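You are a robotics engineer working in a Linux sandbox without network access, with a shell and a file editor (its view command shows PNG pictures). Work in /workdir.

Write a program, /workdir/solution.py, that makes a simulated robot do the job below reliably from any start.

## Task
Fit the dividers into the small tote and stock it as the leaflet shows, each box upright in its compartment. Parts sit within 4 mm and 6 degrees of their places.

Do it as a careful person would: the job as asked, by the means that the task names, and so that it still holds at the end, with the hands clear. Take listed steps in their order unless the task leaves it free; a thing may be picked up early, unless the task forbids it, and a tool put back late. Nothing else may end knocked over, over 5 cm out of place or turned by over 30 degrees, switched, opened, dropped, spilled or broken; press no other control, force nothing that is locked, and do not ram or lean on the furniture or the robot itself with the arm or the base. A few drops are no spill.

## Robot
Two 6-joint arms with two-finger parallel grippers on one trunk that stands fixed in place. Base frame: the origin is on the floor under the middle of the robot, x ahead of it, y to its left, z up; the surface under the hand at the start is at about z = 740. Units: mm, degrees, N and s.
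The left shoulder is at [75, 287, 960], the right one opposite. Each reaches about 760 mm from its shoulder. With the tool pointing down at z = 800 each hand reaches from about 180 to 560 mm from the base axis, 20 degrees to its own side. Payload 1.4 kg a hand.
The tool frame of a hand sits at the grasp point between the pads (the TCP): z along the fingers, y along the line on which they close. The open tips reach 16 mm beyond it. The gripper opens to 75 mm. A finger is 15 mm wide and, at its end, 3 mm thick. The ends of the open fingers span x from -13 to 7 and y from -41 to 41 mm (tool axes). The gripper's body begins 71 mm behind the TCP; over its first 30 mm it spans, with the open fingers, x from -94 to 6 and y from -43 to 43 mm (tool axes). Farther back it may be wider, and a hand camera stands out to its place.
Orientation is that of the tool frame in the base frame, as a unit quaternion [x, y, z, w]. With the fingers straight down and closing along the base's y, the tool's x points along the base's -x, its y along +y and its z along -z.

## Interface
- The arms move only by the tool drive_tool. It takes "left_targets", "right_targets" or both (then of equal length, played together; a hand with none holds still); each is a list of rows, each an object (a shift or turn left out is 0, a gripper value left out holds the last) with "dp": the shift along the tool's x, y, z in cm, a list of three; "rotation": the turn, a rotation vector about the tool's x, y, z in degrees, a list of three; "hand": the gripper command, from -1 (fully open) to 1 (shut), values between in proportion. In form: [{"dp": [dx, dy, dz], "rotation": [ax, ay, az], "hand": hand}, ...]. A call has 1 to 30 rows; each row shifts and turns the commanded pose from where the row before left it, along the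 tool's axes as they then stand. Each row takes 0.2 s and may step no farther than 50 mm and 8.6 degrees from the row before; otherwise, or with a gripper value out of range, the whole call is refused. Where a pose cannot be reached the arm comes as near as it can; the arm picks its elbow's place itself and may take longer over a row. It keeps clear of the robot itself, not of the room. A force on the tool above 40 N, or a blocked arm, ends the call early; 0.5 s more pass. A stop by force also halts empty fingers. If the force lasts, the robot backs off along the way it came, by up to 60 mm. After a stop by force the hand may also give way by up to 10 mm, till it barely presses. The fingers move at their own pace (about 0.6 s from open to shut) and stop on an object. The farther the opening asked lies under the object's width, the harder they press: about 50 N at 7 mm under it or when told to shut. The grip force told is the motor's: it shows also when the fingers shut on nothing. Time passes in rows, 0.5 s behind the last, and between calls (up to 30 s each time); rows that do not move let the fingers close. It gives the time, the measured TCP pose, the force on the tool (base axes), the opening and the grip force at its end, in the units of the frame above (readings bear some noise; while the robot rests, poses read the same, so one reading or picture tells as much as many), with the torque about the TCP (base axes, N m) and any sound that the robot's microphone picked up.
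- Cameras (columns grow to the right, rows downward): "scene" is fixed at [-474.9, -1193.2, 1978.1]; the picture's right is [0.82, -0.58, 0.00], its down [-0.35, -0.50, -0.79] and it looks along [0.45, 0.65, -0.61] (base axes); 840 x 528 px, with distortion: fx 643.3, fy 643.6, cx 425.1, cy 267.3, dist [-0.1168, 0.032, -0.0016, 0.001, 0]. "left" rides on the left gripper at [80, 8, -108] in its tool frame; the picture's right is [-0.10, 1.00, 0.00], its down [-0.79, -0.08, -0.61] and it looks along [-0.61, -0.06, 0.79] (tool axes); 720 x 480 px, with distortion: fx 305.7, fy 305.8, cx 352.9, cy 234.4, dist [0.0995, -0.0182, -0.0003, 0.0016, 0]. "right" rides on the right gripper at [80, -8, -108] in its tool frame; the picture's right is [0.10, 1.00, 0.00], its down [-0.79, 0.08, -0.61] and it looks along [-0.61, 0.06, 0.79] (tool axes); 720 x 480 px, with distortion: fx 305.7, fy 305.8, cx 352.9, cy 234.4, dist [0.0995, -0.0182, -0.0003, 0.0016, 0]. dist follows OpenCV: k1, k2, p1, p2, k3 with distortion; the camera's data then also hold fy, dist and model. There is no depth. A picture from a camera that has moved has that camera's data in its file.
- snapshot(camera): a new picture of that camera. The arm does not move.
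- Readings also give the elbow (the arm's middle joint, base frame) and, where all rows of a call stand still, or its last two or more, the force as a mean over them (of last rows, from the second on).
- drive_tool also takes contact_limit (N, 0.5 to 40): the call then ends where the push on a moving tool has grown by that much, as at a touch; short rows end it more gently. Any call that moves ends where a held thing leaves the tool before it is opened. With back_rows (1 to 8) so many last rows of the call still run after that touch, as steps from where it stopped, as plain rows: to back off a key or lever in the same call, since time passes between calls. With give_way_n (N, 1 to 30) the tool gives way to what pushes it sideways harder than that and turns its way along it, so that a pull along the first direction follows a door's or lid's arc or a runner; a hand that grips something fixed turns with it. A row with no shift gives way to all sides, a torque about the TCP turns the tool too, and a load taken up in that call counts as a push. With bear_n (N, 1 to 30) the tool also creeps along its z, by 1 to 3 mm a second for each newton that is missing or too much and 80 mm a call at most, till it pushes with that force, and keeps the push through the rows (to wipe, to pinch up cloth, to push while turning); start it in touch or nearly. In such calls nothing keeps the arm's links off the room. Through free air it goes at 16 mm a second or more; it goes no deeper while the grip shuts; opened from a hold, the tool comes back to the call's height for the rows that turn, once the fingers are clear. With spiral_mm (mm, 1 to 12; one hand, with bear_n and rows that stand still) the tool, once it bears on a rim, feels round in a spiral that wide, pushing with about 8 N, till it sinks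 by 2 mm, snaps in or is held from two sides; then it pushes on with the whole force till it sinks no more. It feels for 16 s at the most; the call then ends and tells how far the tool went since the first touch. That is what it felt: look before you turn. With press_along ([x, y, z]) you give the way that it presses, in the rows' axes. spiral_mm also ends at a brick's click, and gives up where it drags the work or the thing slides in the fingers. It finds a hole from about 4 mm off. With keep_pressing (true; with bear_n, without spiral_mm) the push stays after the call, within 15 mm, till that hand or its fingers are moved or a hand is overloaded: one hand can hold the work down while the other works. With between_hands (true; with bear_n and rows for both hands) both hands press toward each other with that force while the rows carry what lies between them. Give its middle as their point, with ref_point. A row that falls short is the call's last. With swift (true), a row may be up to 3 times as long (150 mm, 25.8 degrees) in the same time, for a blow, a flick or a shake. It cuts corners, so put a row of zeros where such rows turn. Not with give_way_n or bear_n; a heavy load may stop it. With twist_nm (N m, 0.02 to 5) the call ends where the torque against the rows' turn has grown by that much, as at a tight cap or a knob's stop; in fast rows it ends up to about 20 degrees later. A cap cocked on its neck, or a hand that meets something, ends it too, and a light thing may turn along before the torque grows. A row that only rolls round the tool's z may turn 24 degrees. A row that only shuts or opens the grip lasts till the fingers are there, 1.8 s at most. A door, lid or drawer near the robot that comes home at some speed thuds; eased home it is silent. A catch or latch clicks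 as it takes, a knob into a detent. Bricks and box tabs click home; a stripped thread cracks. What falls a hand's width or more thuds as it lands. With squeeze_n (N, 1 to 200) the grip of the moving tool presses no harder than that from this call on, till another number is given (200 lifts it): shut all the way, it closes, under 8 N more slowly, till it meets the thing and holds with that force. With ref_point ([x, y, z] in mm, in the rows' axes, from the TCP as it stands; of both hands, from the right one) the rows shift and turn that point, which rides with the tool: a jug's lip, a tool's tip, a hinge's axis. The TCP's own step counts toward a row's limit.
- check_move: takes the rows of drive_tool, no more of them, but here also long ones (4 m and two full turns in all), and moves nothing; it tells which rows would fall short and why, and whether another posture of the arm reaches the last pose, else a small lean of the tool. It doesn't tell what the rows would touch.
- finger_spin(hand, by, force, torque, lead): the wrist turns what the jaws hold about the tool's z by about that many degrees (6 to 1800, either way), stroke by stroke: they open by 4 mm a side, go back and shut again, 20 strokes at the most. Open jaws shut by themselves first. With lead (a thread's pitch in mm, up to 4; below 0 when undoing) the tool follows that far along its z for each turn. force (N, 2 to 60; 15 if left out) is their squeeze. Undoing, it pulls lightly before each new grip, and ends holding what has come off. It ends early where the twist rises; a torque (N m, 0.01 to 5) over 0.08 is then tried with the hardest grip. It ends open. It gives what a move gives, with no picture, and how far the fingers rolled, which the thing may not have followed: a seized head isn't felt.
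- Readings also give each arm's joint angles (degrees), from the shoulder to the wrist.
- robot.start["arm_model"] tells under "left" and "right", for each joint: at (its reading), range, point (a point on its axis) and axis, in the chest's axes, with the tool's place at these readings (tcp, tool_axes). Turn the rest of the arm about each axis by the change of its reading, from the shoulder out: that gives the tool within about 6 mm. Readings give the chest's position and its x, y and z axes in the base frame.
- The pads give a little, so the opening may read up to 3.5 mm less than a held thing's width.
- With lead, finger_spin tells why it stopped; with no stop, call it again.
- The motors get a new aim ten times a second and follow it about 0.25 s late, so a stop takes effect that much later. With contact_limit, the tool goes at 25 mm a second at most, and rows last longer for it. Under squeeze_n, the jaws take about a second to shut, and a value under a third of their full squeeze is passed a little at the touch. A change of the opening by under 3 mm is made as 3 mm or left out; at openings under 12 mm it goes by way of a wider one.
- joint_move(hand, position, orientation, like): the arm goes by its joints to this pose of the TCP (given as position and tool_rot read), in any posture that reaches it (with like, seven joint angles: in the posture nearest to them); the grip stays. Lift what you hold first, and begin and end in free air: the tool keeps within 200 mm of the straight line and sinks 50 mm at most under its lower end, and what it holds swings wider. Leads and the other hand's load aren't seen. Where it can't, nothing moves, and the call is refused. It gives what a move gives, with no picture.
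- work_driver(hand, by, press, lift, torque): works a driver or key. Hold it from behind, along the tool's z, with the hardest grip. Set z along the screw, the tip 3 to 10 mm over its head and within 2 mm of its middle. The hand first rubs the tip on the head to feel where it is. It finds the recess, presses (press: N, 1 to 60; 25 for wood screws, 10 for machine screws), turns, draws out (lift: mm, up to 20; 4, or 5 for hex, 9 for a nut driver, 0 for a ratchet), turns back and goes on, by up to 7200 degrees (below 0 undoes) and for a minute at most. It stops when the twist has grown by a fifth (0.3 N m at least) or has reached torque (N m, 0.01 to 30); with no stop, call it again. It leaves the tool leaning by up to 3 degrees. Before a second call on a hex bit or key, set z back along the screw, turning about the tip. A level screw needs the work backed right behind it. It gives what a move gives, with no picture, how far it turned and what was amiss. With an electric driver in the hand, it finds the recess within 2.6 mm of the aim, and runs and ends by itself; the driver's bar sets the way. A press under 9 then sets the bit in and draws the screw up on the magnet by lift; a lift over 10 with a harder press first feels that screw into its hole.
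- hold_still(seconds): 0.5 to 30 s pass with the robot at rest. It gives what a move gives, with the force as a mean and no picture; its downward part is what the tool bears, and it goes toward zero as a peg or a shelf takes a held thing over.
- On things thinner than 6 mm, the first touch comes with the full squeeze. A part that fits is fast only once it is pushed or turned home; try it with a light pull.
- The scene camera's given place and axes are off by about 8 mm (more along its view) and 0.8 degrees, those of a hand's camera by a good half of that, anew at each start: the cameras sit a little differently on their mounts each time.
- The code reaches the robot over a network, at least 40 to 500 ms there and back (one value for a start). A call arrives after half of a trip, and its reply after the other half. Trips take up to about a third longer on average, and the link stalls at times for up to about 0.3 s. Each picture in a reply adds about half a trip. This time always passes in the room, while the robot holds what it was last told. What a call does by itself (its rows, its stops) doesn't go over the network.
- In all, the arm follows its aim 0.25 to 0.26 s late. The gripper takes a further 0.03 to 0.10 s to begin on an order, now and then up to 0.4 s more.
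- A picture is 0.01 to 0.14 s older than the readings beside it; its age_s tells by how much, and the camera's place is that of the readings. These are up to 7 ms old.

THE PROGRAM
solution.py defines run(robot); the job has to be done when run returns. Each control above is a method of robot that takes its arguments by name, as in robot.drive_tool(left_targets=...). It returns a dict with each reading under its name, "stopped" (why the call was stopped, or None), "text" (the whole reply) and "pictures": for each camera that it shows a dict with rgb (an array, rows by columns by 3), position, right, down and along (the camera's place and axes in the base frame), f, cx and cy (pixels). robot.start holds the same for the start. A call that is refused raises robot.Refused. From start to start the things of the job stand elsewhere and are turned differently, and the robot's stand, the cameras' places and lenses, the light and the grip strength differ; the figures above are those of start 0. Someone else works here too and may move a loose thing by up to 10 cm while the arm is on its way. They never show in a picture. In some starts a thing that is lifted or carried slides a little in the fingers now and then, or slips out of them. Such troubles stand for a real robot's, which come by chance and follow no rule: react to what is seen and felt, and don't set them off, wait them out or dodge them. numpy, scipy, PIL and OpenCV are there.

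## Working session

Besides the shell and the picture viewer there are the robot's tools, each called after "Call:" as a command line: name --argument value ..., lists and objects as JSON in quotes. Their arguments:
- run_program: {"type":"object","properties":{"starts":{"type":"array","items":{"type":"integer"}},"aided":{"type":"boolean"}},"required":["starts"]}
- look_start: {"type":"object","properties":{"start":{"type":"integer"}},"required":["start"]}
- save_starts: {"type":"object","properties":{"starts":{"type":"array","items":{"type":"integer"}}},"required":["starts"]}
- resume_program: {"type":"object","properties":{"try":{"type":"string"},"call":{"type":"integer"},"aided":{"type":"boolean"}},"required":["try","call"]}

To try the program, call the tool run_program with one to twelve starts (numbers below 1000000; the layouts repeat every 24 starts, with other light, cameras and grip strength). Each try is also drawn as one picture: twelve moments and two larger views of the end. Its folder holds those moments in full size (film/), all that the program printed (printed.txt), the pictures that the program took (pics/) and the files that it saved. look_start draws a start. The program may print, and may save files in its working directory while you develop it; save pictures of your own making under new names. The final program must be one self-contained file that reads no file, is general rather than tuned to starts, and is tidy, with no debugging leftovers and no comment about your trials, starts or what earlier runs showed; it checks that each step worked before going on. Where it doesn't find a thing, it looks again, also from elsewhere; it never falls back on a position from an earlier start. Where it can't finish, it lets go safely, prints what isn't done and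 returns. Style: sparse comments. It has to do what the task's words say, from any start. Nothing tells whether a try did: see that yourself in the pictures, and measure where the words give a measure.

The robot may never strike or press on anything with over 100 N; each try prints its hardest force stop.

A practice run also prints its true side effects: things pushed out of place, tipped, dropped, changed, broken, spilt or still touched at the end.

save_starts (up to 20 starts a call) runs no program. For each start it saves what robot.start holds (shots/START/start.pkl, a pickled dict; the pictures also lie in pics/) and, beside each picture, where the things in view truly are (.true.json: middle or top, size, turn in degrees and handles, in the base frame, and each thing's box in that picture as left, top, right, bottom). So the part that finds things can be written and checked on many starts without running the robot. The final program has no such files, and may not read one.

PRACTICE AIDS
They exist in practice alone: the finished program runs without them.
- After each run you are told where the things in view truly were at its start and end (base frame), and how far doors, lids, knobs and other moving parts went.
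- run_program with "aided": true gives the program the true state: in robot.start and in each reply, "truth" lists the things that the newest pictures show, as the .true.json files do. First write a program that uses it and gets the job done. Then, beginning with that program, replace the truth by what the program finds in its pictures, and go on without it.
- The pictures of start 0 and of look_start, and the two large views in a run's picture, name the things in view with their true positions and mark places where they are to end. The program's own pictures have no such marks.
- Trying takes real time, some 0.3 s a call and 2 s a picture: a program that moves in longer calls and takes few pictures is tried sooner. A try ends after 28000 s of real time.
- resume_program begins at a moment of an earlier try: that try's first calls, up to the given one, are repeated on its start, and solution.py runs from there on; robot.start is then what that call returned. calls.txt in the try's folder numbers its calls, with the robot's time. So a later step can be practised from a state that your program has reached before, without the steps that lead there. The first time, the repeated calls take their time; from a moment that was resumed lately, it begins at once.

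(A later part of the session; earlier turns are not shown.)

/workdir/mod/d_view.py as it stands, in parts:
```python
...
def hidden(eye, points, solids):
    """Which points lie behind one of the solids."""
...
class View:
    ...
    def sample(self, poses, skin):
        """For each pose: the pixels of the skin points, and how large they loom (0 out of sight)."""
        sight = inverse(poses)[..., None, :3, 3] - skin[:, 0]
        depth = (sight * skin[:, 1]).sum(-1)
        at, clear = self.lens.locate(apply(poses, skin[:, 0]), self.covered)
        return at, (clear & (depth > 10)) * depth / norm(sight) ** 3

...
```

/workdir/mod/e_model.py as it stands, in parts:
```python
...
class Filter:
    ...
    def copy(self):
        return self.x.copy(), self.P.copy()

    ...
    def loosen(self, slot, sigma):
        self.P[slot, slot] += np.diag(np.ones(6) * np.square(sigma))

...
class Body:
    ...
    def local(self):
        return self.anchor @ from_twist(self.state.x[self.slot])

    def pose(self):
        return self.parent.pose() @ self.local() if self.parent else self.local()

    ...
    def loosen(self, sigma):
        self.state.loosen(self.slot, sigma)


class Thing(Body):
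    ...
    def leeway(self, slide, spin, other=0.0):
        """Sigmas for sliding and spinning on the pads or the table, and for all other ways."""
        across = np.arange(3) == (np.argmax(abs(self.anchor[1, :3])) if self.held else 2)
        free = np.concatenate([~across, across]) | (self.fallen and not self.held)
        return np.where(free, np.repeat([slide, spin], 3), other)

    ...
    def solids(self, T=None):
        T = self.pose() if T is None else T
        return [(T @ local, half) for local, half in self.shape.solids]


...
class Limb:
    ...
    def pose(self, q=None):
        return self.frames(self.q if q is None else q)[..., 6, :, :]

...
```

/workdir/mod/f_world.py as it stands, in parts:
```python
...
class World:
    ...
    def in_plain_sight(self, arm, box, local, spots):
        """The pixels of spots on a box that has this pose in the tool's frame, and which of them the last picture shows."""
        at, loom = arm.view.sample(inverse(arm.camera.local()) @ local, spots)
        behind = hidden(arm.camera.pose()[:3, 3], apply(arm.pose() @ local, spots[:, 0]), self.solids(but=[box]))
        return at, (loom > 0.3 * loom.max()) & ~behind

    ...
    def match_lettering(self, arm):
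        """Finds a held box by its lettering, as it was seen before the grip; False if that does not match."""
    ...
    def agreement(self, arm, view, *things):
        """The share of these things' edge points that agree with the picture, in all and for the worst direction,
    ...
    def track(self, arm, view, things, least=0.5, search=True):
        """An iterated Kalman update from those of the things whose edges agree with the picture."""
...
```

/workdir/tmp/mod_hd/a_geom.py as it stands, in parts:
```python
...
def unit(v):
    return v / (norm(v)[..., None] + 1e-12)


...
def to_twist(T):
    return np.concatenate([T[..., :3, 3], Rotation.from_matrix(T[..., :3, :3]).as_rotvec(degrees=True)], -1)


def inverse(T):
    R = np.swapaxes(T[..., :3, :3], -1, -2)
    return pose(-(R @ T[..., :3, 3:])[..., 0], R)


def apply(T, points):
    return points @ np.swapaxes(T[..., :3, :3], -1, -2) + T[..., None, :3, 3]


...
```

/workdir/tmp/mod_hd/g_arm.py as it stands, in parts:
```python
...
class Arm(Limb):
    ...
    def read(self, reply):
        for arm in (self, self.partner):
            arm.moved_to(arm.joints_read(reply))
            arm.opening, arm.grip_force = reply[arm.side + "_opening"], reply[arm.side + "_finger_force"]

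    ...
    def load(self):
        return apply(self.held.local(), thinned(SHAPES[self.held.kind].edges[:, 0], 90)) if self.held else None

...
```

```bash
cd /workdir && wc -l tmp/o1.txt tmp/o2.txt; ls tmp/held | wc -l; cat tmp/obs.py; cut -c1-150 tmp/o1.txt | awk 'NR<=90'
```

```text
  104 tmp/o1.txt
   74 tmp/o2.txt
  178 total
178
"""Passive observer: feeds a recorded run to the present perception code."""
import sys,os,pickle,re,time,types,glob,warnings
os.environ['OMP_NUM_THREADS']='1';os.environ['OPENBLAS_NUM_THREADS']='1'
warnings.simplefilter('ignore')
exec(''.join(open(f).read() for f in sorted(glob.glob(os.environ.get('MOD','/workdir/mod')+'/[a-y]_*.py'))))
exec(open('/workdir/tmp/lib.py').read().split('\n',2)[2])
cv2.setNumThreads(1)
def note(*a): pass
class Fake:
    def __init__(s,start): s.start=start
def observe(run,upto=9999,seed=0):
    global RNG
    RNG=np.random.default_rng(seed)
    d=pickle.load(open(f'/workdir/runs/{run}/log.pkl','rb'));log=open(f'/workdir/runs/{run}/log.txt').read()
    m=re.search(r'\[ *(\d+)\] (MOVE|DRAG)',log);sv=int(m[1]) if m else 9999
    job=Job(Fake(d['start']));w=job.world;A={a.side:a for a in job.arms};n=0
    def see(arm,pic,truth):
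        nonlocal n
        n+=1;w.notes=[];t=time.time();sh=w.see(arm,pic)
        if n==10: w.calibrate()
        if n==sv: w.close_survey()
        return types.SimpleNamespace(n=n,job=job,w=w,arm=arm,sh=sh,truth=truth or [],pic=pic,dt=time.time()-t,sv=sv)
    for a in job.arms: yield see(a,d['start']['pictures'][a.side],d['start'].get('truth'))
    for name,k,r in d['calls']:
        if n>=upto: return
        if name=='snapshot': yield see(A[k['camera']],r['pictures'][k['camera']],r.get('truth'));continue
        if 'left_joint angles' not in r: continue
        arm=A[k.get('hand') or ('left' if 'left_targets' in k else 'right')];rows=k.get(arm.side+'_targets',[{}]);hand=rows[0].get('hand')
        T0,q0=arm.pose(),arm.q
        if hand is not None and hand<0.99 and arm.held:
            t=arm.held;T=t.pose()
            if t.kind in BOXES and T[2,2]>.9: T=shift(*T[:2,3],TABLE+t.shape.half[2]+4*w.over_tote(T[:3,3]).item())@turn(Z,heading(T))
            elif not w.over_tote(T[:3,3]): T=shift(*T[:2,3],776)@turn(Z,heading(T))
            if job.grips(arm,t): w.set_free(arm,T)
            else: w.lose(t);arm.held=None
        arm.read(r)
        if hand is not None and hand>=0.99 and w.things:
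            t=min([t for t in w.things if t.kind not in('tote','leaflet')],key=lambda t:gap(T0[:3,3],t.solids()))
            if gap(T0[:3,3],t.solids())<12 and job.grips(arm,t): w.take_up(arm,t,inverse(T0)@t.pose())
        elif arm.held:
            t=arm.held
            if not job.grips(arm,t): w.lose(t);arm.held=None
            elif abs(arm.q-q0).max()>9: t.loosen(t.leeway(1.5,1.5,.15))
            elif abs(arm.q-q0).max()>.9:
                t.loosen(t.leeway(.4,.4,.1))
                if t.kind in DIVIDERS and w.of_kind('tote'): w.tote.loosen((.7,.7,0,0,0,.3))
def errors(o):
    """position errors of the things that the picture confirms, relative to the truth"""
    out={}
    for t,s in o.sh.items():
        c=[u for u in o.truth if NAMES.get(u['name'])==t.kind]
        if c: 
            u=min(c,key=lambda u:norm(t.pose()[:3,3]-u['centre']));out[t]=t.pose()[:3,3]-u['centre']
    return out
133 205 red pitch 36 h 103 tilt 0.7 1 err None | 600 0.98 0.97 [ 0.2 -0.2  0.2 -0.1 -0.1  0.0] | edges 0.96
133 206 red pitch 36 h 104 tilt 0.7 1 err [-0.5 -1.6 -0.2] | 600 0.98 0.97 [-0.0  0.1 -0.2 -0.1 -0.1  0.0] | edges 0.85
133 207 red pitch 37 h  70 tilt 2.3 2 err [-0.7 -2.0 -0.5] | 600 0.98 0.15 [ 0.7  0.3 -5.1  0.1 -1.8 -0.1] | edges 0.82
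133 208 red pitch 36 h  73 tilt 0.8 1 err [-0.4 -2.3 -0.2] | 600 0.98 0.97 [-0.0  0.0 -0.2  0.0  0.0  0.0] | edges 0.86
133 209 red pitch 35 h  73 tilt 0.5 1 err [-0.5 -1.7 -0.5] | 600 0.98 0.97 [-0.0  0.2 -0.1 -0.0  0.1 -0.0] | edges 0.86
133 210 red pitch 36 h  48 tilt 0.7 1 err [-1.3 -1.6 -1.0] | 600 0.93 0.91 [-0.2  0.1 -0.0  0.0 -0.0 -0.0] | edges 0.88
133 211 red pitch 35 h   3 tilt 0.5 0 err [-0.4 -1.6 -0.8] | 504 0.93 0.92 [ 0.3  0.1 -0.1 -0.0  0.0 -0.1] | edges 0.59
133 212 red pitch 36 h   3 tilt 0.8 1 err [-1.0 -1.7 -1.1] | 540 0.92 0.91 [ 0.0  0.2 -0.3  0.0 -0.0 -0.0] | edges 0.63
133 213 red pitch 35 h   2 tilt 0.5 0 err [-0.5 -1.7 -0.9] | 504 0.92 0.91 [ 0.3  0.1 -0.2 -0.0 -0.0 -0.0] | edges 0.62
133 218 blu pitch 50 h 101 tilt 1.1 1 err None | 600 0.96 0.9 [ 0.3  0.5 -0.0  0.1  0.1  0.0] | edges 1.00
133 219 blu pitch 50 h 105 tilt 1.2 1 err [ 1.8 -1.0 -0.6] | 600 0.96 0.95 [-0.0  0.1 -0.1  0.1  0.3 -0.1] | edges 0.97
133 220 blu pitch 51 h  74 tilt 0.5 0 err [ 1.5 -1.0 -0.0] | 600 0.96 0.95 [-0.1  0.1  0.0  0.1  0.4  0.0] | edges 0.97
133 221 blu pitch 51 h  46 tilt 0.4 0 err [ 1.0 -1.0 -0.7] | 600 0.96 0.96 [ 0.0  0.1  0.0  0.0 -0.2  0.1] | edges 0.94
133 222 blu pitch 51 h   3 tilt 0.3 1 err [ 0.9 -0.9 -0.5] | 493 0.9 0.9 [ 0.0  0.1  0.0  0.0 -0.0 -0.0] | edges 0.67
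133 223 blu pitch 51 h   4 tilt 0.2 1 err [ 1.7 -1.3 -0.1] | 493 0.96 0.96 [ 0.1  0.0  0.0  0.0 -0.1  0.0] | edges 0.67
133 228 blu pitch 44 h 108 tilt 0.8 0 err None | | edges 0.98
133 229 blu pitch 42 h 105 tilt 1.9 2 err [ 2.9 -1.5  0.6] | | edges 0.93
133 230 blu pitch 44 h  73 tilt 0.2 0 err [ 2.3 -1.4  0.3] | | edges 0.93
133 231 blu pitch 44 h  47 tilt 0.2 0 err [ 2.1 -1.4  0.4] | | edges 0.95
133 232 blu pitch 44 h   3 tilt 0.1 0 err [ 1.6 -1.3  0.2] | | edges 0.81
133 237 pin pitch 37 h 102 tilt 1.1 3 err None | 600 0.97 0.92 [ 0.6  0.5 -0.7  0.1 -0.2 -0.0] | edges 0.68
133 238 pin pitch 37 h  97 tilt 3.7 3 err [ 1.2 -1.3 -0.3] | 600 0.97 -0.01 [  2.8  -0.0 -14.1   0.2  -3.5  -0.0] | edges 0.75
133 239 pin pitch 37 h  58 tilt 2.7 3 err [ 1.0 -1.5 -0.4] | 600 0.98 0.97 [-0.1 -0.0 -0.1 -0.0  0.5  0.0] | edges 0.58
133 240 pin pitch 36 h  31 tilt 2.6 2 err [ 1.1 -1.5 -0.5] | 600 0.96 0.92 [ 0.4  0.0 -0.1  0.1 -0.4 -0.0] | edges 0.65
133 241 pin pitch 31 h  30 tilt 2.7 2 err [ 2.6 -1.2  1.4] | 600 0.85 0.77 [ 0.4  0.0  0.2  0.1 -4.6 -0.1] | edges 0.25
133 242 pin pitch 33 h  -0 tilt 0.6 1 err [ 1.4 -1.9 -0.4] | 576 0.96 0.89 [ 0.7  0.0 -0.1 -0.2  4.2 -0.1] | edges 0.61
133 246 pin pitch 32 h  84 tilt 4.7 5 err [ 5.9  0.6  0.0] | 600 0.97 0.95 [-0.4 -0.1  0.2  0.0  0.8  0.1] | edges 0.69
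133 247 pin pitch 32 h  84 tilt 4.8 5 err [ 5.6  0.5 -0.5] | 600 0.97 0.96 [-0.0 -0.0 -0.1 -0.0  0.3 -0.0] | edges 0.67
133 250 pin pitch 33 h  74 tilt 5.1 5 err [ 0.8 -0.7 -0.5] | 600 0.97 0.03 [ 4.5 -0.0  0.3 -0.0  0.9  0.1] | edges 0.74
133 251 pin pitch 34 h  84 tilt 5.1 5 err [ 0.7 -0.5 -0.6] | 600 0.97 0.97 [ 0.0 -0.0 -0.0  0.0  0.0 -0.0] | edges 0.87
133 252 pin pitch 30 h  61 tilt 3.6 3 err [ 0.2 -0.5 -0.7] | 600 0.96 0.78 [ 1.1 -0.5 -0.1 -0.4 -1.3  0.3] | edges 0.61
133 253 pin pitch 30 h  61 tilt 3.5 3 err [ 0.2 -0.5 -0.7] | 600 0.97 0.96 [ 0.0 -0.0 -0.1 -0.0 -0.0 -0.0] | edges 0.62
133 256 pin pitch 32 h 127 tilt 1.2 1 err None | 600 0.97 0.96 [-0.1 -0.1 -0.0 -0.1 -0.1 -0.0] | edges 0.62
133 257 pin pitch 32 h 128 tilt 1.1 1 err None | 600 0.97 0.97 [-0.1  0.1  0.1 -0.1 -0.0 -0.0] | edges 0.62
133 258 pin pitch 31 h  77 tilt 1.4 1 err None | 600 0.97 0.97 [ 0.1  0.0 -0.0 -0.0  0.1 -0.0] | edges 0.66
133 259 pin pitch 32 h  51 tilt 0.8 1 err None | 600 0.97 0.97 [-0.0 -0.0 -0.0  0.0  0.0 -0.0] | edges 0.70
133 260 pin pitch 32 h   7 tilt 0.5 0 err None | 600 0.97 0.97 [ 0.1  0.0  0.1 -0.1  0.1 -0.0] | edges 0.79
133 261 pin pitch 33 h  -2 tilt 0.5 0 err None | 600 0.97 0.97 [ 0.1  0.0 -0.0  0.0  0.2  0.1] | edges 0.77
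133 262 pin pitch 33 h  -2 tilt 0.9 1 err None | 600 0.97 0.97 [ 0.2  0.0 -0.1 -0.0  0.0 -0.0] | edges 0.75
133 268 pin pitch 37 h 105 tilt 0.4 0 err None | 600 0.98 0.93 [ 0.2  0.3  0.2  0.1  0.0  0.0] | edges 0.71
133 269 pin pitch 37 h 109 tilt 0.3 0 err [-0.4 -1.5 -0.2] | 600 0.98 0.97 [ 0.3 -0.0 -0.3  0.0 -0.2  0.0] | edges 0.80
133 270 pin pitch 37 h  71 tilt 0.5 0 err [-0.0 -0.7 -0.6] | 600 0.98 0.98 [ 0.1  0.1 -0.2 -0.0 -0.0  0.1] | edges 0.90
133 271 pin pitch 37 h  44 tilt 0.6 0 err [ 0.4 -1.0 -0.7] | 600 0.97 0.94 [ 0.3  0.1 -0.1 -0.0 -0.3  0.1] | edges 0.87
133 272 pin pitch 37 h  44 tilt 0.6 0 err [ 0.2 -1.2 -0.9] | 600 0.96 0.88 [-0.2  0.1 -0.1  0.1  1.6  0.0] | edges 0.65
133 273 pin pitch 38 h   6 tilt 0.2 1 err [-0.2 -1.0 -0.8] | 559 0.96 0.95 [ 0.3  0.1  0.0  0.1 -0.2  0.0] | edges 0.47
133 274 pin pitch 37 h  -1 tilt 0.8 0 err [ 0.6 -0.8 -1.2] | 450 0.97 0.96 [ 0.3 -0.0 -0.1 -0.0 -0.0  0.1] | edges 0.35
133 275 pin pitch 37 h   2 tilt 0.3 0 err [ 1.1 -1.0 -1.8] | 539 0.92 0.91 [ 0.3  0.1 -0.3 -0.1 -0.1  0.1] | edges 0.25
133 276 pin pitch 38 h   5 tilt 0.1 1 err [ 0.9 -1.1 -1.3] | 560 0.95 0.95 [-0.0  0.0  0.0 -0.0  0.1  0.1] | edges 0.30
133 281 ora pitch 51 h  98 tilt 1.2 1 err None | 600 0.98 0.95 [-0.2  0.3 -0.3  0.0  0.1  0.0] | edges 0.82
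133 282 ora pitch 50 h  96 tilt 1.5 2 err [ 1.6  0.5 -0.3] | 600 0.96 0.38 [ 1.6  0.1 -4.4  0.1 -1.8  0.1] | edges 0.74
133 283 ora pitch 50 h  72 tilt 1.1 1 err [ 2.4 -0.0 -0.5] | 600 0.96 0.96 [ 0.0  0.0 -0.0  0.0  0.2 -0.0] | edges 0.74
133 284 ora pitch 51 h  47 tilt 1.6 2 err [ 2.5  0.4 -0.6] | 600 0.97 0.96 [ 0.0  0.1  0.0 -0.0 -0.2  0.0] | edges 0.91
133 285 ora pitch 51 h   3 tilt 1.6 1 err [ 2.7  0.4 -0.6] | 405 0.94 0.92 [ 0.1 -0.0  0.3  0.0 -0.1 -0.0] | edges 0.84
133 290 red pitch 57 h  95 tilt 1.5 2 err None | 600 0.96 0.39 [-0.9  1.1 -2.9  0.6  0.4 -0.1] | edges 0.91
133 291 red pitch 57 h 106 tilt 1.2 1 err [-0.1  0.9 -0.1] | 600 0.95 0.94 [-0.0  0.0 -0.3  0.1 -0.1  0.0] | edges 0.94
133 292 red pitch 58 h  72 tilt 0.3 0 err [-1.0  0.2 -0.0] | 600 0.96 0.95 [-0.2  0.0 -0.1  0.0 -0.1 -0.0] | edges 0.91
133 293 red pitch 58 h  47 tilt 0.3 0 err [-1.1 -0.2 -0.4] | 600 0.95 0.95 [ 0.3 -0.0 -0.2  0.0  0.1  0.0] | edges 0.81
133 294 red pitch 58 h   3 tilt 0.5 1 err [-1.2  0.3 -0.3] | 411 0.96 0.95 [ 0.3  0.0  0.1 -0.1  0.1  0.1] | edges 0.77
133 295 red pitch 59 h   4 tilt 0.4 1 err [-0.9  0.1 -0.4] | 447 0.96 0.95 [ 0.0 -0.0 -0.1 -0.0  0.1 -0.0] | edges 0.77
133 296 red pitch 59 h   4 tilt 0.4 1 err [-0.9 -0.5 -0.3] | 447 0.96 0.96 [ 0.1 -0.0 -0.1 -0.1 -0.0  0.0] | edges 0.92
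133 301 pur pitch 37 h 104 tilt 0.4 0 err None | 600 0.97 0.96 [ 0.1  0.2 -0.2  0.1 -0.2 -0.0] | edges 0.96
133 302 pur pitch 37 h 103 tilt 1.8 2 err [ 1.1  0.7 -1.3] | 600 0.97 0.41 [ 2.1  0.2 -4.6  0.0 -1.8 -0.1] | edges 0.48
133 303 pur pitch 35 h  70 tilt 0.1 1 err [ 1.5  0.3 -1.3] | 600 0.97 0.96 [ 0.1  0.0 -0.2  0.0  0.1 -0.1] | edges 0.42
133 304 pur pitch 35 h  47 tilt 0.3 1 err [ 1.6  0.4 -1.6] | 600 0.87 0.86 [ 0.1 -0.0 -0.0  0.0  0.0  0.0] | edges 0.35
133 305 pur pitch 35 h   2 tilt 0.2 1 err [ 1.8  0.0 -1.5] | 426 0.92 0.91 [ 0.6  0.0 -0.0 -0.0 -0.3 -0.0] | edges 0.12
133 306 pur pitch 35 h   4 tilt 0.0 1 err [ 1.9  0.2 -1.0] | 499 0.97 0.97 [-0.0  0.0 -0.1 -0.0  0.2  0.0] | edges 0.11
133 311 ora pitch 36 h 103 tilt 1.2 1 err None | 600 0.98 0.87 [ 0.7  0.2  0.5  0.1 -0.2 -0.0] | edges 0.87
133 312 ora pitch 36 h 105 tilt 1.2 1 err [ 2.4  0.8 -0.1] | 600 0.98 0.97 [ 0.1  0.1 -0.1 -0.0  0.0  0.0] | edges 0.83
133 313 ora pitch 38 h  72 tilt 0.5 0 err [ 2.3  1.1  0.0] | 600 0.98 0.98 [ 0.2  0.0 -0.2  0.0 -0.1 -0.0] | edges 0.87
133 314 ora pitch 38 h  50 tilt 0.5 1 err [ 2.5  1.5  0.1] | 600 0.92 0.91 [-0.1  0.1 -0.1  0.1 -0.0  0.0] | edges 0.81
133 315 ora pitch 37 h   4 tilt 0.6 0 err [ 3.1  1.3  0.4] | 339 0.94 0.92 [ 0.2  0.2  0.0  0.1 -0.2 -0.1] | edges 0.74
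133 322 gre pitch 29 h  96 tilt 1.4 5 err None | 600 0.97 0.57 [-0.6  0.2 -1.8  0.0 -0.3 -0.1] | edges 0.84
133 323 gre pitch 29 h 101 tilt 1.4 2 err [-1.1  1.0  1.1] | 600 0.98 0.98 [-0.0  0.0  0.1  0.0 -0.1 -0.0] | edges 0.51
133 324 gre pitch 30 h  72 tilt 0.6 0 err [-0.6  1.3  0.8] | 600 0.97 0.97 [ 0.0 -0.1 -0.1 -0.0  0.1 -0.1] | edges 0.55
133 325 gre pitch 30 h  49 tilt 1.1 0 err [-0.2  0.8  1.2] | 600 0.94 0.92 [ 0.3  0.1 -0.0 -0.0 -0.4  0.0] | edges 0.33
133 326 gre pitch 31 h   3 tilt 1.1 0 err [-0.7  1.3  0.5] | 600 0.98 0.98 [ 0.1 -0.0 -0.1 -0.1  0.0 -0.1] | edges 0.56
133 336 gre pitch  9 h  99 tilt 1.5 1 err None | 600 0.98 0.97 [-0.0  0.3  0.0  0.1  0.1 -0.0] | edges 1.00
133 337 gre pitch  9 h  95 tilt 1.8 2 err [-1.5  1.2  1.7] | 600 0.98 -0.19 [-0.3  0.1 -9.4  0.0 -3.2  0.2] | edges 0.77
133 338 gre pitch  5 h  72 tilt 2.2 2 err [-1.9  1.0  1.0] | 600 0.97 0.97 [ 0.2 -0.0 -0.3 -0.1  0.0 -0.0] | edges 0.77
133 339 gre pitch  7 h  75 tilt 0.0 0 err [-1.6  0.4  1.0] | 600 0.97 0.97 [ 0.1  0.0 -0.2  0.0  0.2  0.0] | edges 0.86
133 340 gre pitch  7 h  51 tilt 0.2 0 err [-2.2  1.3  1.0] | 600 0.97 0.97 [ 0.0  0.0 -0.2  0.0  0.0  0.0] | edges 0.91
133 341 gre pitch  7 h   5 tilt 0.1 0 err [-1.8  0.3  1.0] | 600 0.96 0.96 [ 0.0  0.0  0.1 -0.1 -0.1 -0.0] | edges 0.66
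133 346 pur pitch 20 h  93 tilt 0.3 3 err None | 600 0.94 0.73 [ 0.3  0.3 -1.6 -0.1 -0.1 -0.2] | edges 0.98
133 347 pur pitch 20 h 110 tilt 0.4 0 err [ 1.7  0.8 -0.3] | 600 0.96 0.96 [ 0.0  0.0 -0.1  0.0 -0.0 -0.0] | edges 0.88
133 348 pur pitch 20 h  71 tilt 0.1 0 err [ 1.7  0.5 -0.6] | 600 0.95 0.95 [ 0.0 -0.0 -0.1  0.0 -0.0 -0.0] | edges 0.76
133 349 pur pitch 20 h  47 tilt 0.4 0 err [ 1.3  0.7 -0.8] | 600 0.95 0.95 [ 0.1  0.0 -0.0 -0.0  0.2  0.0] | edges 0.67
133 350 pur pitch 19 h   2 tilt 0.5 1 err [ 1.2  1.1 -0.4] | 600 0.95 0.95 [ 0.1  0.1 -0.0  0.0 -0.1 -0.0] | edges 0.48
133 351 pur pitch 15 h   2 tilt 5.1 5 err [ 1.0  0.9 -0.2] | 600 0.95 0.94 [ 0.1 -0.0 -0.0  0.0 -0.2 -0.0] | edges 0.89
133 352 pur pitch 14 h   2 tilt 6.1 6 err [ 1.5  1.0 -0.8] | 600 0.93 0.92 [-0.0 -0.0 -0.1  0.0  0.0 -0.1] | edges 0.83
133 353 pur pitch 14 h   2 tilt 5.9 6 err [ 1.5  0.9 -0.9] | 600 0.93 0.93 [ 0.1 -0.0 -0.1 -0.0  0.1 -0.0] | edges 0.73
```

```bash
cd /workdir && cat > tmp/hd3.py <<'E'
"""does an edge fit after the lettering match bring the held box nearer to the truth?"""
exec(open('/workdir/tmp/obs.py').read())
np.set_printoptions(precision=1,suppress=True,linewidth=220,sign=' ',floatmode='fixed')
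rows=[]
for l in open('/workdir/tmp/o1.txt').readlines()+open('/workdir/tmp/o2.txt').readlines():
    m=re.match(r'(\d+) (\d+) (\w+) pitch +(\d+) h +(-?\d+) .* err \[([^\]]*)\]',l)
    if not m or int(m[5])<60: continue
    f=f'/workdir/tmp/held/{m[1]}_{int(m[2]):03d}.pkl'
    if not os.path.exists(f): continue
    e=np.array(m[6].split(),float)
    if abs(e).max()>20: continue
    d=pickle.load(open(f,'rb'));w,arm=d['w'],d['arm'];v=arm.view;v.rgb=v.rgb.astype(np.float32);t=arm.held;w.notes=[]
    if not w.match_lettering(arm): continue
    T0=t.pose();a0=w.agreement(arm,v,t)
    t.loosen(t.leeway(1.5,0.3,0.3))
    w.track(arm,v,[t],0.5,search=False)
    R=arm.pose()[:3,:3];dd=t.pose()[:3,3]-T0[:3,3]
    y=unit(R[:,1]*[1,1,0]);x=np.cross(y,Z);x*=-np.sign(x@R[:,0]);dd=np.array([dd@x,dd@y,dd[2]])
    a1=w.agreement(arm,v,t)
    rows.append((e,e+dd))
    print(m[1],m[2],m[3],m[4],m[5],e,'->',e+dd,'%.2f %.2f'%(a0[0],a1[0]))
r=np.array(rows);print(r.mean(0),r.std(0))
E
OMP_NUM_THREADS=1 python3 tmp/hd3.py | cut -c1-100
```

```text
133 206 red 36 104 [-0.5 -1.6 -0.2] -> [-0.3 -1.6  0.3] 0.81 0.96
133 207 red 37 70 [-0.7 -2.0 -0.5] -> [-0.4 -2.1 -0.2] 0.82 0.96
133 208 red 36 73 [-0.4 -2.3 -0.2] -> [-0.1 -2.5  0.0] 0.76 0.84
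133 209 red 35 73 [-0.5 -1.7 -0.5] -> [-0.4 -1.7 -0.1] 0.86 0.90
133 219 blu 50 105 [ 1.8 -1.0 -0.6] -> [ 1.6 -1.0 -0.6] 0.97 0.97
133 220 blu 51 74 [ 1.5 -1.0 -0.0] -> [ 1.4 -1.1  0.0] 0.94 0.97
133 238 pin 37 97 [ 1.2 -1.3 -0.3] -> [ 0.5 -1.4  0.2] 0.76 0.91
133 246 pin 32 84 [ 5.9  0.6  0.0] -> [ 4.5  0.5  1.1] 0.42 0.87
133 247 pin 32 84 [ 5.6  0.5 -0.5] -> [ 4.5  0.3  0.3] 0.67 0.89
133 250 pin 33 74 [ 0.8 -0.7 -0.5] -> [-0.1 -0.9 -0.1] 0.76 0.89
133 251 pin 34 84 [ 0.7 -0.5 -0.6] -> [ 0.0 -0.7 -0.4] 0.81 0.91
133 252 pin 30 61 [ 0.2 -0.5 -0.7] -> [-0.8 -0.7  0.1] 0.47 0.95
133 253 pin 30 61 [ 0.2 -0.5 -0.7] -> [-0.4 -0.7 -0.4] 0.62 0.93
133 269 pin 37 109 [-0.4 -1.5 -0.2] -> [-0.3 -1.5  0.1] 0.78 0.88
133 270 pin 37 71 [-0.0 -0.7 -0.6] -> [-0.3 -0.7 -0.3] 0.94 0.94
133 282 ora 50 96 [ 1.6  0.5 -0.3] -> [ 1.6  0.5 -0.2] 0.74 0.85
133 283 ora 50 72 [ 2.4 -0.0 -0.5] -> [ 2.4 -0.1 -0.3] 0.80 0.93
133 291 red 57 106 [-0.1  0.9 -0.1] -> [-0.7  0.8 -0.0] 0.88 0.97
133 292 red 58 72 [-1.0  0.2 -0.0] -> [-1.6  0.1  0.1] 0.81 0.97
133 302 pur 37 103 [ 1.1  0.7 -1.3] -> [ 0.8  0.7 -0.7] 0.52 0.71
133 303 pur 35 70 [ 1.5  0.3 -1.3] -> [ 0.1  0.2 -0.2] 0.44 0.79
133 312 ora 36 105 [ 2.4  0.8 -0.1] -> [ 2.6  0.7  0.0] 0.81 0.98
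133 313 ora 38 72 [ 2.3  1.1  0.0] -> [ 2.4  1.1  0.2] 0.83 0.98
133 323 gre 29 101 [-1.1  1.0  1.1] -> [-0.2  1.1  0.4] 0.61 0.84
133 324 gre 30 72 [-0.6  1.3  0.8] -> [ 0.4  1.3  0.1] 0.43 0.61
133 337 gre 9 95 [-1.5  1.2  1.7] -> [-1.0  1.3  1.0] 0.78 0.91
133 338 gre 5 72 [-1.9  1.0  1.0] -> [-1.5  0.9  0.3] 0.77 0.81
133 339 gre 7 75 [-1.6  0.4  1.0] -> [-1.4  0.4  0.7] 0.84 0.86
133 347 pur 20 110 [ 1.7  0.8 -0.3] -> [ 1.1  0.8  0.0] 0.92 0.98
133 348 pur 20 71 [ 1.7  0.5 -0.6] -> [ 0.9  0.6 -0.1] 0.78 0.96
133 364 pur 12 79 [ 13.7   8.9  14.5] -> [ 12.5   9.0  15.4] 0.64 0.92
133 375 pur 20 105 [ 2.3  1.0 -0.5] -> [ 2.1  1.1 -0.3] 0.95 0.95
133 376 pur 17 70 [ 1.5  0.7 -0.5] -> [ 0.8  0.8  0.3] 0.86 0.93
140 153 red 36 105 [-0.3 -1.3  0.4] -> [-0.4 -1.3  0.4] 0.79 0.79
140 154 red 37 72 [-0.4 -0.7  0.6] -> [-0.8 -0.8  0.8] 0.85 0.85
140 162 pin 43 98 [ 1.9 -0.6 -0.5] -> [ 0.5 -0.8  0.4] 0.32 0.91
140 163 pin 45 70 [ 1.3 -1.0 -0.8] -> [-0.5 -1.1  0.4] 0.15 0.89
140 164 pin 45 67 [ 1.7 -0.6 -1.5] -> [-0.0 -0.8 -0.4] 0.28 0.87
140 165 pin 45 70 [ 1.8 -0.2 -1.6] -> [-0.0 -0.4 -0.4] 0.21 0.83
140 174 blu 20 110 [-1.0 -0.8 -0.2] -> [-1.1 -0.9  0.2] 1.00 1.00
140 175 blu 20 73 [-0.5 -0.7 -0.3] -> [-0.6 -0.7 -0.1] 0.95 0.97
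140 187 blu 20 112 [ 1.6 -0.8 -0.0] -> [ 0.9 -0.6  0.4] 0.91 0.98
140 188 blu 20 74 [ 2.1 -0.3 -0.3] -> [ 1.3 -0.1  0.1] 0.87 0.98
140 196 ora 36 107 [ 0.1  1.3 -0.2] -> [-0.4  1.4  0.0] 0.85 0.91
140 197 ora 37 72 [ 0.9  1.2  0.3] -> [ 0.8  1.2  0.4] 0.91 0.96
140 205 red 29 107 [-0.8 -0.6  0.5] -> [-0.8 -0.5  0.5] 0.98 0.96
140 206 red 30 76 [-0.4 -0.3 -0.2] -> [-0.5 -0.2  0.1] 0.86 1.00
140 214 pur 9 108 [ 1.0 -0.5 -0.4] -> [ 0.8 -0.4 -0.0] 0.94 0.94
140 215 pur 10 74 [ 0.9  0.0 -0.1] -> [ 0.5  0.1  0.4] 0.96 0.96
140 232 pur 43 109 [ 0.1  0.7  0.5] -> [-0.3  0.6  1.0] 0.65 0.84
140 233 pur 45 71 [ 1.3  0.8 -0.5] -> [ 0.5  0.9  0.2] 0.49 0.91
140 250 gre 9 105 [-0.9 -0.0  0.4] -> [-0.5  0.1 -0.1] 0.92 0.91
140 251 gre 10 73 [-0.8  0.2  0.4] -> [-0.6  0.3  0.1] 0.87 0.89
140 259 ora 1 109 [ 2.0  0.5 -0.5] -> [ 1.9  0.6 -0.5] 0.95 0.95
140 260 ora 0 73 [ 1.9  0.2  0.1] -> [ 1.6  0.4  0.4] 0.96 1.00
[[ 1.0  0.1  0.1]
 [ 0.6  0.0  0.4]] [[ 2.3  1.5  2.1]
 [ 2.1  1.5  2.1]]
```

```bash
cd /workdir && cat > tmp/hd4.py <<'E'
"""lettering match with a margin round what hides the box"""
exec(open('/workdir/tmp/obs.py').read())
np.set_printoptions(precision=1,suppress=True,linewidth=220,sign=' ',floatmode='fixed')
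M=[0]
def ips(self, arm, box, local, spots):
    at, loom = arm.view.sample(inverse(arm.camera.local()) @ local, spots)
    behind = hidden(arm.camera.pose()[:3, 3], apply(arm.pose() @ local, spots[:, 0]), [(T,h+M[0]) for T,h in self.solids(but=[box])])
    return at, (loom > 0.3 * loom.max()) & ~behind
World.in_plain_sight=ips
ref={}
for f in sorted(glob.glob('/workdir/tmp/held/*.pkl')):
    out=[]
    for m in (0,2.5,4):
        M[0]=m
        d=pickle.load(open(f,'rb'));w,arm=d['w'],d['arm'];t=arm.held;w.notes=[]
        key=(f[-11:-8],len(arm.lettering[1]),t.kind);h=t.pose()[2,3]-t.shape.half[2]-744
        n=w.in_plain_sight(arm,t,t.local(),arm.lettering[0])[1].sum()
        ok=w.match_lettering(arm)
        if h>60: ref[key]=t.local();break
        if key not in ref: break
        tw=to_twist(inverse(ref[key])@t.local())
        out.append('%4d %s %s'%(n,w.notes[0][2] if w.notes else '----',tw[[0,2,4]]))
    if out: print(f[-11:-4],t.kind[:3],'%3.0f'%h,' | '.join(out),flush=True)
    elif n<300: print(f,n,len(arm.lettering[1]))
E
OMP_NUM_THREADS=1 python3 tmp/hd4.py | cut -c1-130
```

```text
115_151 blu  44 2306 0.9 [ 0.3 -0.0 -0.1] | 2306 0.89 [ 0.5 -0.1 -0.3] | 2306 0.91 [ 0.6  0.1 -0.5]
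115_152 blu   1 2308 0.53 [ 0.5 -0.1 -0.4] | 2308 0.55 [ 0.5 -0.1 -0.4] | 2308 0.5 [ 0.5 -0.1 -0.4]
115_160 pin  44 1097 0.97 [ 0.1 -0.1  0.1] | 1097 0.97 [-0.1  0.1  0.1] | 1097 0.97 [-0.1  0.0  0.1]
115_161 pin   2 1097 0.97 [-0.0  0.0  0.1] | 1097 0.97 [ 0.4  0.2  0.0] | 1097 0.97 [ 0.2  0.0  0.2]
115_176 red  51 1248 0.95 [-0.2  0.1  0.1] | 1248 0.95 [-0.2  0.2 -0.1] | 1201 0.96 [ 0.2 -0.2  0.2]
115_177 red   4  517 0.89 [ 0.6  0.2 -0.4] |  445 0.95 [-0.0  0.2  0.1] |  409 0.95 [ 0.1  0.1 -0.1]
133_210 red  48 1296 0.92 [ 0.1 -0.2  0.1] | 1224 0.98 [ 0.1 -0.2  0.2] | 1188 0.99 [-0.0 -0.2  0.1]
133_211 red   3  504 0.93 [ 0.2  0.1 -0.2] |  432 0.99 [-0.1 -0.1  0.0] |  396 0.99 [ 0.1  0.0 -0.1]
133_212 red   4  540 0.92 [ 0.3 -0.4  0.0] |  468 0.98 [ 0.1 -0.2 -0.1] |  432 0.99 [ 0.1 -0.1 -0.1]
133_213 red   2  504 0.92 [ 0.3 -0.2 -0.1] |  432 0.99 [ 0.2 -0.3  0.1] |  396 0.99 [ 0.4 -0.1 -0.2]
133_221 blu  47 1213 0.96 [-0.0  0.0  0.0] | 1141 0.96 [-0.1 -0.1  0.1] | 1118 0.96 [ 0.1 -0.0  0.1]
133_222 blu   3  493 0.91 [-0.2  0.0  0.0] |  421 0.98 [-0.0  0.0 -0.1] |  385 0.98 [ 0.1  0.0 -0.0]
133_223 blu   4  493 0.96 [ 0.1  0.1 -0.2] |  457 0.98 [-0.1  0.0 -0.0] |  421 0.98 [-0.0  0.1 -0.1]
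/workdir/tmp/held/133_228.pkl 145 176
/workdir/tmp/held/133_229.pkl 148 176
/workdir/tmp/held/133_230.pkl 145 176
133_231 blu  47  145 ---- [-0.2 -0.0  0.1] |  145 ---- [-0.2 -0.0  0.1] |  145 ---- [-0.2 -0.0  0.1]
133_232 blu   3  145 ---- [-0.2 -0.0  0.1] |  145 ---- [-0.2 -0.0  0.1] |  145 ---- [-0.2 -0.0  0.1]
133_239 pin  57 1296 0.98 [-0.1  0.1 -0.2] | 1296 0.98 [ 0.1  0.0 -0.2] | 1296 0.98 [ 0.1 -0.0 -0.1]
133_240 pin  31 1044 0.96 [ 0.4  0.1 -0.7] |  952 0.98 [ 0.2  0.1 -0.2] |  900 0.98 [ 0.1 -0.0 -0.1]
133_241 pin  30 1080 0.84 [ 0.3 -0.1 -0.2] |  976 0.98 [ 0.4  0.1 -0.5] |  936 0.98 [ 0.3 -0.0 -0.3]
133_242 pin  -0  576 0.94 [ 0.7  1.9 -3.3] |  504 0.95 [ 1.2  2.6 -4.7] |  432 0.94 [ 1.3  2.8 -5.0]
133_259 pin  52 1296 0.97 [ 0.1 -0.1  0.0] | 1296 0.97 [ 0.1 -0.2  0.1] | 1296 0.97 [ 0.1 -0.2  0.1]
133_260 pin   7 1296 0.97 [ 0.1 -0.1  0.1] | 1296 0.97 [ 0.1 -0.1  0.1] | 1296 0.97 [-0.0 -0.0  0.1]
133_261 pin  -2 1296 0.97 [ 0.0 -0.0  0.1] | 1296 0.97 [-0.0 -0.0  0.0] | 1296 0.97 [-0.2  0.0  0.1]
133_262 pin  -2 1296 0.97 [ 0.0 -0.2  0.4] | 1296 0.97 [ 0.0 -0.2  0.3] | 1296 0.98 [ 0.0 -0.1  0.2]
133_271 pin  45 1217 0.97 [ 0.4  0.1 -0.4] | 1136 0.98 [ 0.3 -0.2  0.1] | 1100 0.98 [ 0.3 -0.2 -0.0]
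133_272 pin  45 1281 0.97 [ 0.4 -1.5  2.0] | 1209 0.98 [ 0.4 -0.1 -0.3] | 1137 0.98 [ 0.5 -0.2 -0.2]
133_273 pin   5  559 0.96 [ 0.4 -0.9  1.2] |  487 0.98 [ 0.6 -0.9  1.1] |  451 0.98 [ 0.5 -0.9  1.1]
133_274 pin  -1  450 0.97 [ 0.8 -0.8  0.8] |  378 0.97 [ 0.7 -0.9  0.9] |  342 0.98 [ 0.6 -0.8  0.9]
133_275 pin   2  539 0.92 [ 1.0 -1.1  1.0] |  456 0.98 [ 1.1 -1.0  0.9] |  413 0.98 [ 1.1 -1.1  0.8]
133_276 pin   4  560 0.95 [ 1.3 -1.2  0.7] |  488 0.98 [ 1.2 -1.1  0.8] |  452 0.98 [ 1.2 -1.1  0.7]
133_284 ora  48 1269 0.97 [ 0.3 -0.2 -0.1] | 1161 0.97 [-0.0 -0.0 -0.0] | 1125 0.97 [ 0.0 -0.1  0.0]
133_285 ora   3  405 0.94 [ 0.3  0.3 -0.4] |  369 0.97 [ 0.1  0.1 -0.2] |  333 0.98 [ 0.2  0.1 -0.3]
133_293 red  46 1168 0.96 [-0.1 -0.1  0.2] | 1101 0.95 [-0.4  0.0  0.1] | 1096 0.96 [-0.1  0.1  0.1]
133_294 red   3  411 0.96 [ 0.2 -0.0  0.4] |  375 0.96 [ 0.2 -0.0  0.3] |  339 0.97 [ 0.1 -0.1  0.2]
133_295 red   4  447 0.96 [ 0.3 -0.1  0.5] |  375 0.96 [ 0.2 -0.1  0.5] |  339 0.97 [ 0.2 -0.2  0.5]
133_296 red   4  447 0.96 [ 0.3 -0.0  0.4] |  375 0.96 [ 0.3 -0.1  0.4] |  339 0.97 [ 0.2 -0.2  0.4]
133_304 pur  48 1290 0.86 [ 0.2 -0.2  0.2] | 1218 0.96 [ 0.2 -0.3  0.3] | 1182 0.97 [ 0.3 -0.3  0.3]
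133_305 pur   1  426 0.92 [ 0.8 -0.1  0.1] |  354 0.98 [ 0.2 -0.5  0.5] |  282 0.99 [ 0.3 -0.3  0.4]
133_306 pur   4  499 0.97 [ 0.9 -0.3  0.2] |  427 0.98 [ 1.0 -0.3  0.0] |  355 0.99 [ 1.1 -0.4 -0.0]
133_314 ora  51 1239 0.93 [ 0.3 -0.3  0.2] | 1131 0.99 [ 0.1 -0.1  0.1] | 1095 0.99 [ 0.2 -0.2  0.0]
133_315 ora   4  339 0.94 [ 0.2 -0.1  0.1] |  267 0.98 [-0.1 -0.2  0.1] |  231 0.99 [ 0.0 -0.2  0.2]
133_325 gre  49 1691 0.93 [ 0.5 -0.1 -0.3] | 1583 0.97 [ 0.3 -0.2 -0.0] | 1511 0.98 [ 0.3 -0.2 -0.0]
133_326 gre   4  791 0.98 [ 0.5 -0.2 -0.3] |  719 0.98 [ 0.4 -0.2 -0.2] |  647 0.98 [ 0.5 -0.2 -0.2]
133_340 gre  51 1944 0.97 [ 0.2 -0.4 -0.1] | 1944 0.97 [ 0.1 -0.3  0.1] | 1944 0.98 [ 0.2 -0.3 -0.1]
133_341 gre   5 1771 0.96 [ 0.2 -0.3  0.0] | 1627 0.97 [ 0.1 -0.2  0.0] | 1541 0.97 [ 0.1 -0.3  0.0]
133_349 pur  47 2399 0.96 [-0.1  0.0  0.0] | 2255 0.95 [ 0.1 -0.1  0.1] | 2183 0.96 [ 0.0 -0.1  0.1]
133_350 pur   1 1499 0.94 [-0.2  0.0  0.2] | 1427 0.96 [ 0.3 -0.2  0.0] | 1355 0.96 [ 0.1 -0.1 -0.0]
133_351 pur   2 1609 0.94 [ 0.1 -0.0 -0.0] | 1537 0.94 [ 0.2 -0.1  0.0] | 1465 0.95 [-0.0 -0.1  0.1]
133_352 pur   2 1680 0.93 [ 0.3 -0.2  0.0] | 1572 0.94 [ 0.2 -0.1  0.1] | 1500 0.94 [ 0.4 -0.1 -0.3]
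133_353 pur   2 1644 0.95 [ 0.3 -0.2 -0.0] | 1536 0.94 [ 0.5 -0.2 -0.3] | 1497 0.93 [ 0.2 -0.1 -0.1]
133_367 pur  44 1433 0.97 [-0.4  0.3 -0.0] | 1433 0.96 [ 0.0 -0.0  0.0] | 1433 0.96 [-0.4  0.3 -0.1]
133_368 pur  -0 1437 0.97 [ 0.2 -0.1 -0.0] | 1437 0.97 [-0.1  0.0 -0.1] | 1437 0.97 [ 0.5 -0.2 -0.2]
133_377 pur  50 2467 0.96 [ 0.1 -0.2  0.1] | 2404 0.97 [ 0.0 -0.1  0.2] | 2332 0.97 [ 0.0 -0.0  0.2]
133_378 pur   3 1648 0.95 [ 0.2 -0.1  0.1] | 1540 0.96 [-0.2  0.1  0.2] | 1468 0.96 [-0.2  0.0  0.3]
140_144 blu  43 1449 0.97 [ 0.1 -0.1 -0.0] | 1449 0.97 [ 0.4 -0.3 -0.0] | 1449 0.97 [ 0.4 -0.1 -0.2]
140_145 blu  -1 1451 0.7 [ 0.3 -0.3  0.2] | 1451 0.74 [ 0.3 -0.3  0.1] | 1451 0.75 [ 0.3 -0.1 -0.1]
140_146 blu  -1 1452 0.83 [ 0.4 -0.3  0.0] | 1452 0.8 [ 0.2 -0.1 -0.0] | 1452 0.83 [ 0.4 -0.3  0.1]
140_147 blu  -1 1456 0.82 [ 0.3 -0.1 -0.1] | 1456 0.78 [ 0.2 -0.1 -0.0] | 1456 0.82 [ 0.3 -0.1 -0.1]
140_155 red  48 1283 0.92 [ 0.0 -0.8  1.5] | 1211 0.95 [-0.0  0.1 -0.0] | 1175 0.95 [-0.0  0.0 -0.0]
140_156 red   5  563 0.91 [ 0.5 -0.6  0.7] |  491 0.98 [-0.1 -0.7  1.2] |  419 0.98 [-0.3 -0.6  1.2]
140_166 pin  43 1240 0.93 [ 0.7  0.2 -0.7] | 1132 0.95 [-0.1 -0.1  0.3] | 1096 0.95 [-0.0 -0.1  0.4]
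140_167 pin   1  448 0.91 [ 0.3  0.5 -0.5] |  412 0.91 [ 0.5  0.5 -0.4] |  376 0.93 [ 0.4  0.5 -0.5]
140_168 pin   1  484 0.9 [ 0.7  0.5 -0.6] |  412 0.92 [ 0.1  0.5 -0.3] |  376 0.93 [ 0.2  0.4 -0.1]
140_176 blu  46 1180 0.99 [-0.1 -0.2  0.2] | 1180 0.99 [-0.1 -0.1  0.1] | 1180 0.99 [ 0.0 -0.3  0.1]
140_177 blu  47 1180 0.99 [-0.2 -0.2  0.2] | 1180 0.99 [-0.1 -0.3  0.2] | 1180 0.99 [-0.2 -0.1  0.3]
140_178 blu   4 1179 0.99 [-0.2 -0.1  0.2] | 1179 0.99 [-0.2 -0.2  0.2] | 1179 0.99 [-0.4 -0.1  0.4]
140_179 blu   8 1180 0.99 [-0.0 -0.2  0.1] | 1180 0.99 [-0.2 -0.4  0.4] | 1180 0.99 [-0.1 -0.3  0.2]
140_180 blu   6 1180 0.99 [-0.2 -0.2  0.3] | 1180 0.99 [-0.0 -0.3  0.1] | 1180 0.99 [-0.1 -0.4  0.2]
140_181 blu   3 1181 0.99 [ 0.0 -0.2 -0.0] | 1181 0.98 [-0.0 -0.3  0.1] | 1181 0.99 [-0.1 -0.2  0.2]
140_189 blu  50 2398 0.95 [-0.0  0.0  0.0] | 2398 0.95 [ 0.0 -0.0  0.2] | 2398 0.95 [ 0.0 -0.0  0.0]
140_190 blu   4 1832 0.96 [-0.1 -0.0  0.1] | 1760 0.96 [-0.2  0.1  0.0] | 1688 0.96 [ 0.0 -0.0  0.0]
140_198 ora  49 1274 0.96 [-0.1 -0.2  0.6] | 1238 0.98 [-0.3 -0.0  0.5] | 1166 0.99 [-0.1  0.1  0.3]
140_199 ora   4  411 0.96 [ 0.3  0.1  0.2] |  339 0.98 [ 0.2  0.1  0.2] |  303 0.98 [-0.0  0.1  0.3]
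140_207 red  47 1722 0.88 [-0.2 -0.2  0.4] | 1660 0.97 [ 0.1 -0.2  0.2] | 1614 0.98 [ 0.1 -0.1  0.1]
140_208 red   3  940 0.96 [ 0.1 -0.4  0.5] |  868 0.98 [ 0.1 -0.3  0.3] |  832 0.98 [-0.1 -0.2  0.4]
140_216 pur  49 2166 0.93 [ 0.1 -0.0 -0.1] | 2166 0.95 [ 0.1 -0.1 -0.0] | 2166 0.94 [ 0.1 -0.2  0.0]
140_217 pur   5 1790 0.93 [ 0.9 -0.2 -0.6] | 1646 0.95 [ 0.1 -0.0 -0.0] | 1574 0.95 [-0.0 -0.0  0.0]
140_225 ora  44 1534 0.98 [-0.0  0.1  0.0] | 1534 0.98 [ 0.0 -0.1  0.0] | 1534 0.99 [-0.3  0.2  0.1]
140_226 ora  -0 1533 0.98 [-0.1  0.0  0.1] | 1533 0.99 [-0.3  0.2  0.2] | 1533 0.99 [-0.0 -0.0  0.1]
140_234 pur  42 1023 0.96 [ 0.4 -0.5  0.5] |  951 0.96 [ 0.5 -0.4  0.3] |  886 0.97 [ 0.5 -0.4  0.3]
140_235 pur   1  231 0.94 [ 1.2 -0.4  0.2] |  159 ---- [ 0.5 -0.5  0.3] |  123 ---- [ 0.5 -0.5  0.3]
140_243 gre  48 2179 0.94 [-0.2  0.1  0.2] | 2110 0.95 [-0.0  0.0 -0.0] | 2074 0.94 [-0.1  0.2 -0.0]
140_244 gre   6 1683 0.96 [ 0.0  0.1 -0.2] | 1575 0.96 [-0.4  0.1  0.3] | 1503 0.96 [-0.4  0.2  0.2]
140_252 gre  50 2052 0.95 [ 0.0 -0.1  0.0] | 2052 0.95 [-0.1  0.2 -0.0] | 2052 0.95 [-0.2  0.3 -0.0]
140_253 gre   4 1674 0.91 [ 0.2  0.1 -0.1] | 1530 0.93 [ 0.2 -0.1 -0.1] | 1458 0.94 [ 0.1  0.1 -0.1]
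140_261 ora  49 1631 0.96 [-0.2 -0.0  0.2] | 1631 0.97 [-0.1  0.2  0.0] | 1631 0.96 [-0.0 -0.0  0.0]
140_262 ora   5 1634 0.95 [ 0.1  0.0 -0.1] | 1605 0.95 [-0.0  0.1 -0.0] | 1497 0.96 [-0.0  0.0  0.1]
```

```bash
cd /workdir && cat > tmp/hd5.py <<'E'
exec(open('/workdir/tmp/obs.py').read())
ims=[]
for k in sys.argv[1:]:
    d=pickle.load(open(f'/workdir/tmp/held/{k}.pkl','rb'));w,arm=d['w'],d['arm'];t=arm.held
    at,sh=w.in_plain_sight(arm,t,t.local(),arm.lettering[0])
    im=arm.view.rgb.copy();L=np.repeat((arm.view.lettering*400).clip(0,255).astype(np.uint8)[...,None],3,2)
    L[at[0][sh],at[1][sh],0]=255
    ims.append(np.vstack([im[150:480,180:540],L[150:480,180:540]]))
cv2.imwrite('/workdir/tmp/o.png',np.hstack(ims)[...,::-1])
E
OMP_NUM_THREADS=1 python3 tmp/hd5.py 115_151 115_152 140_145 133_228
```

```text
(no output)
```

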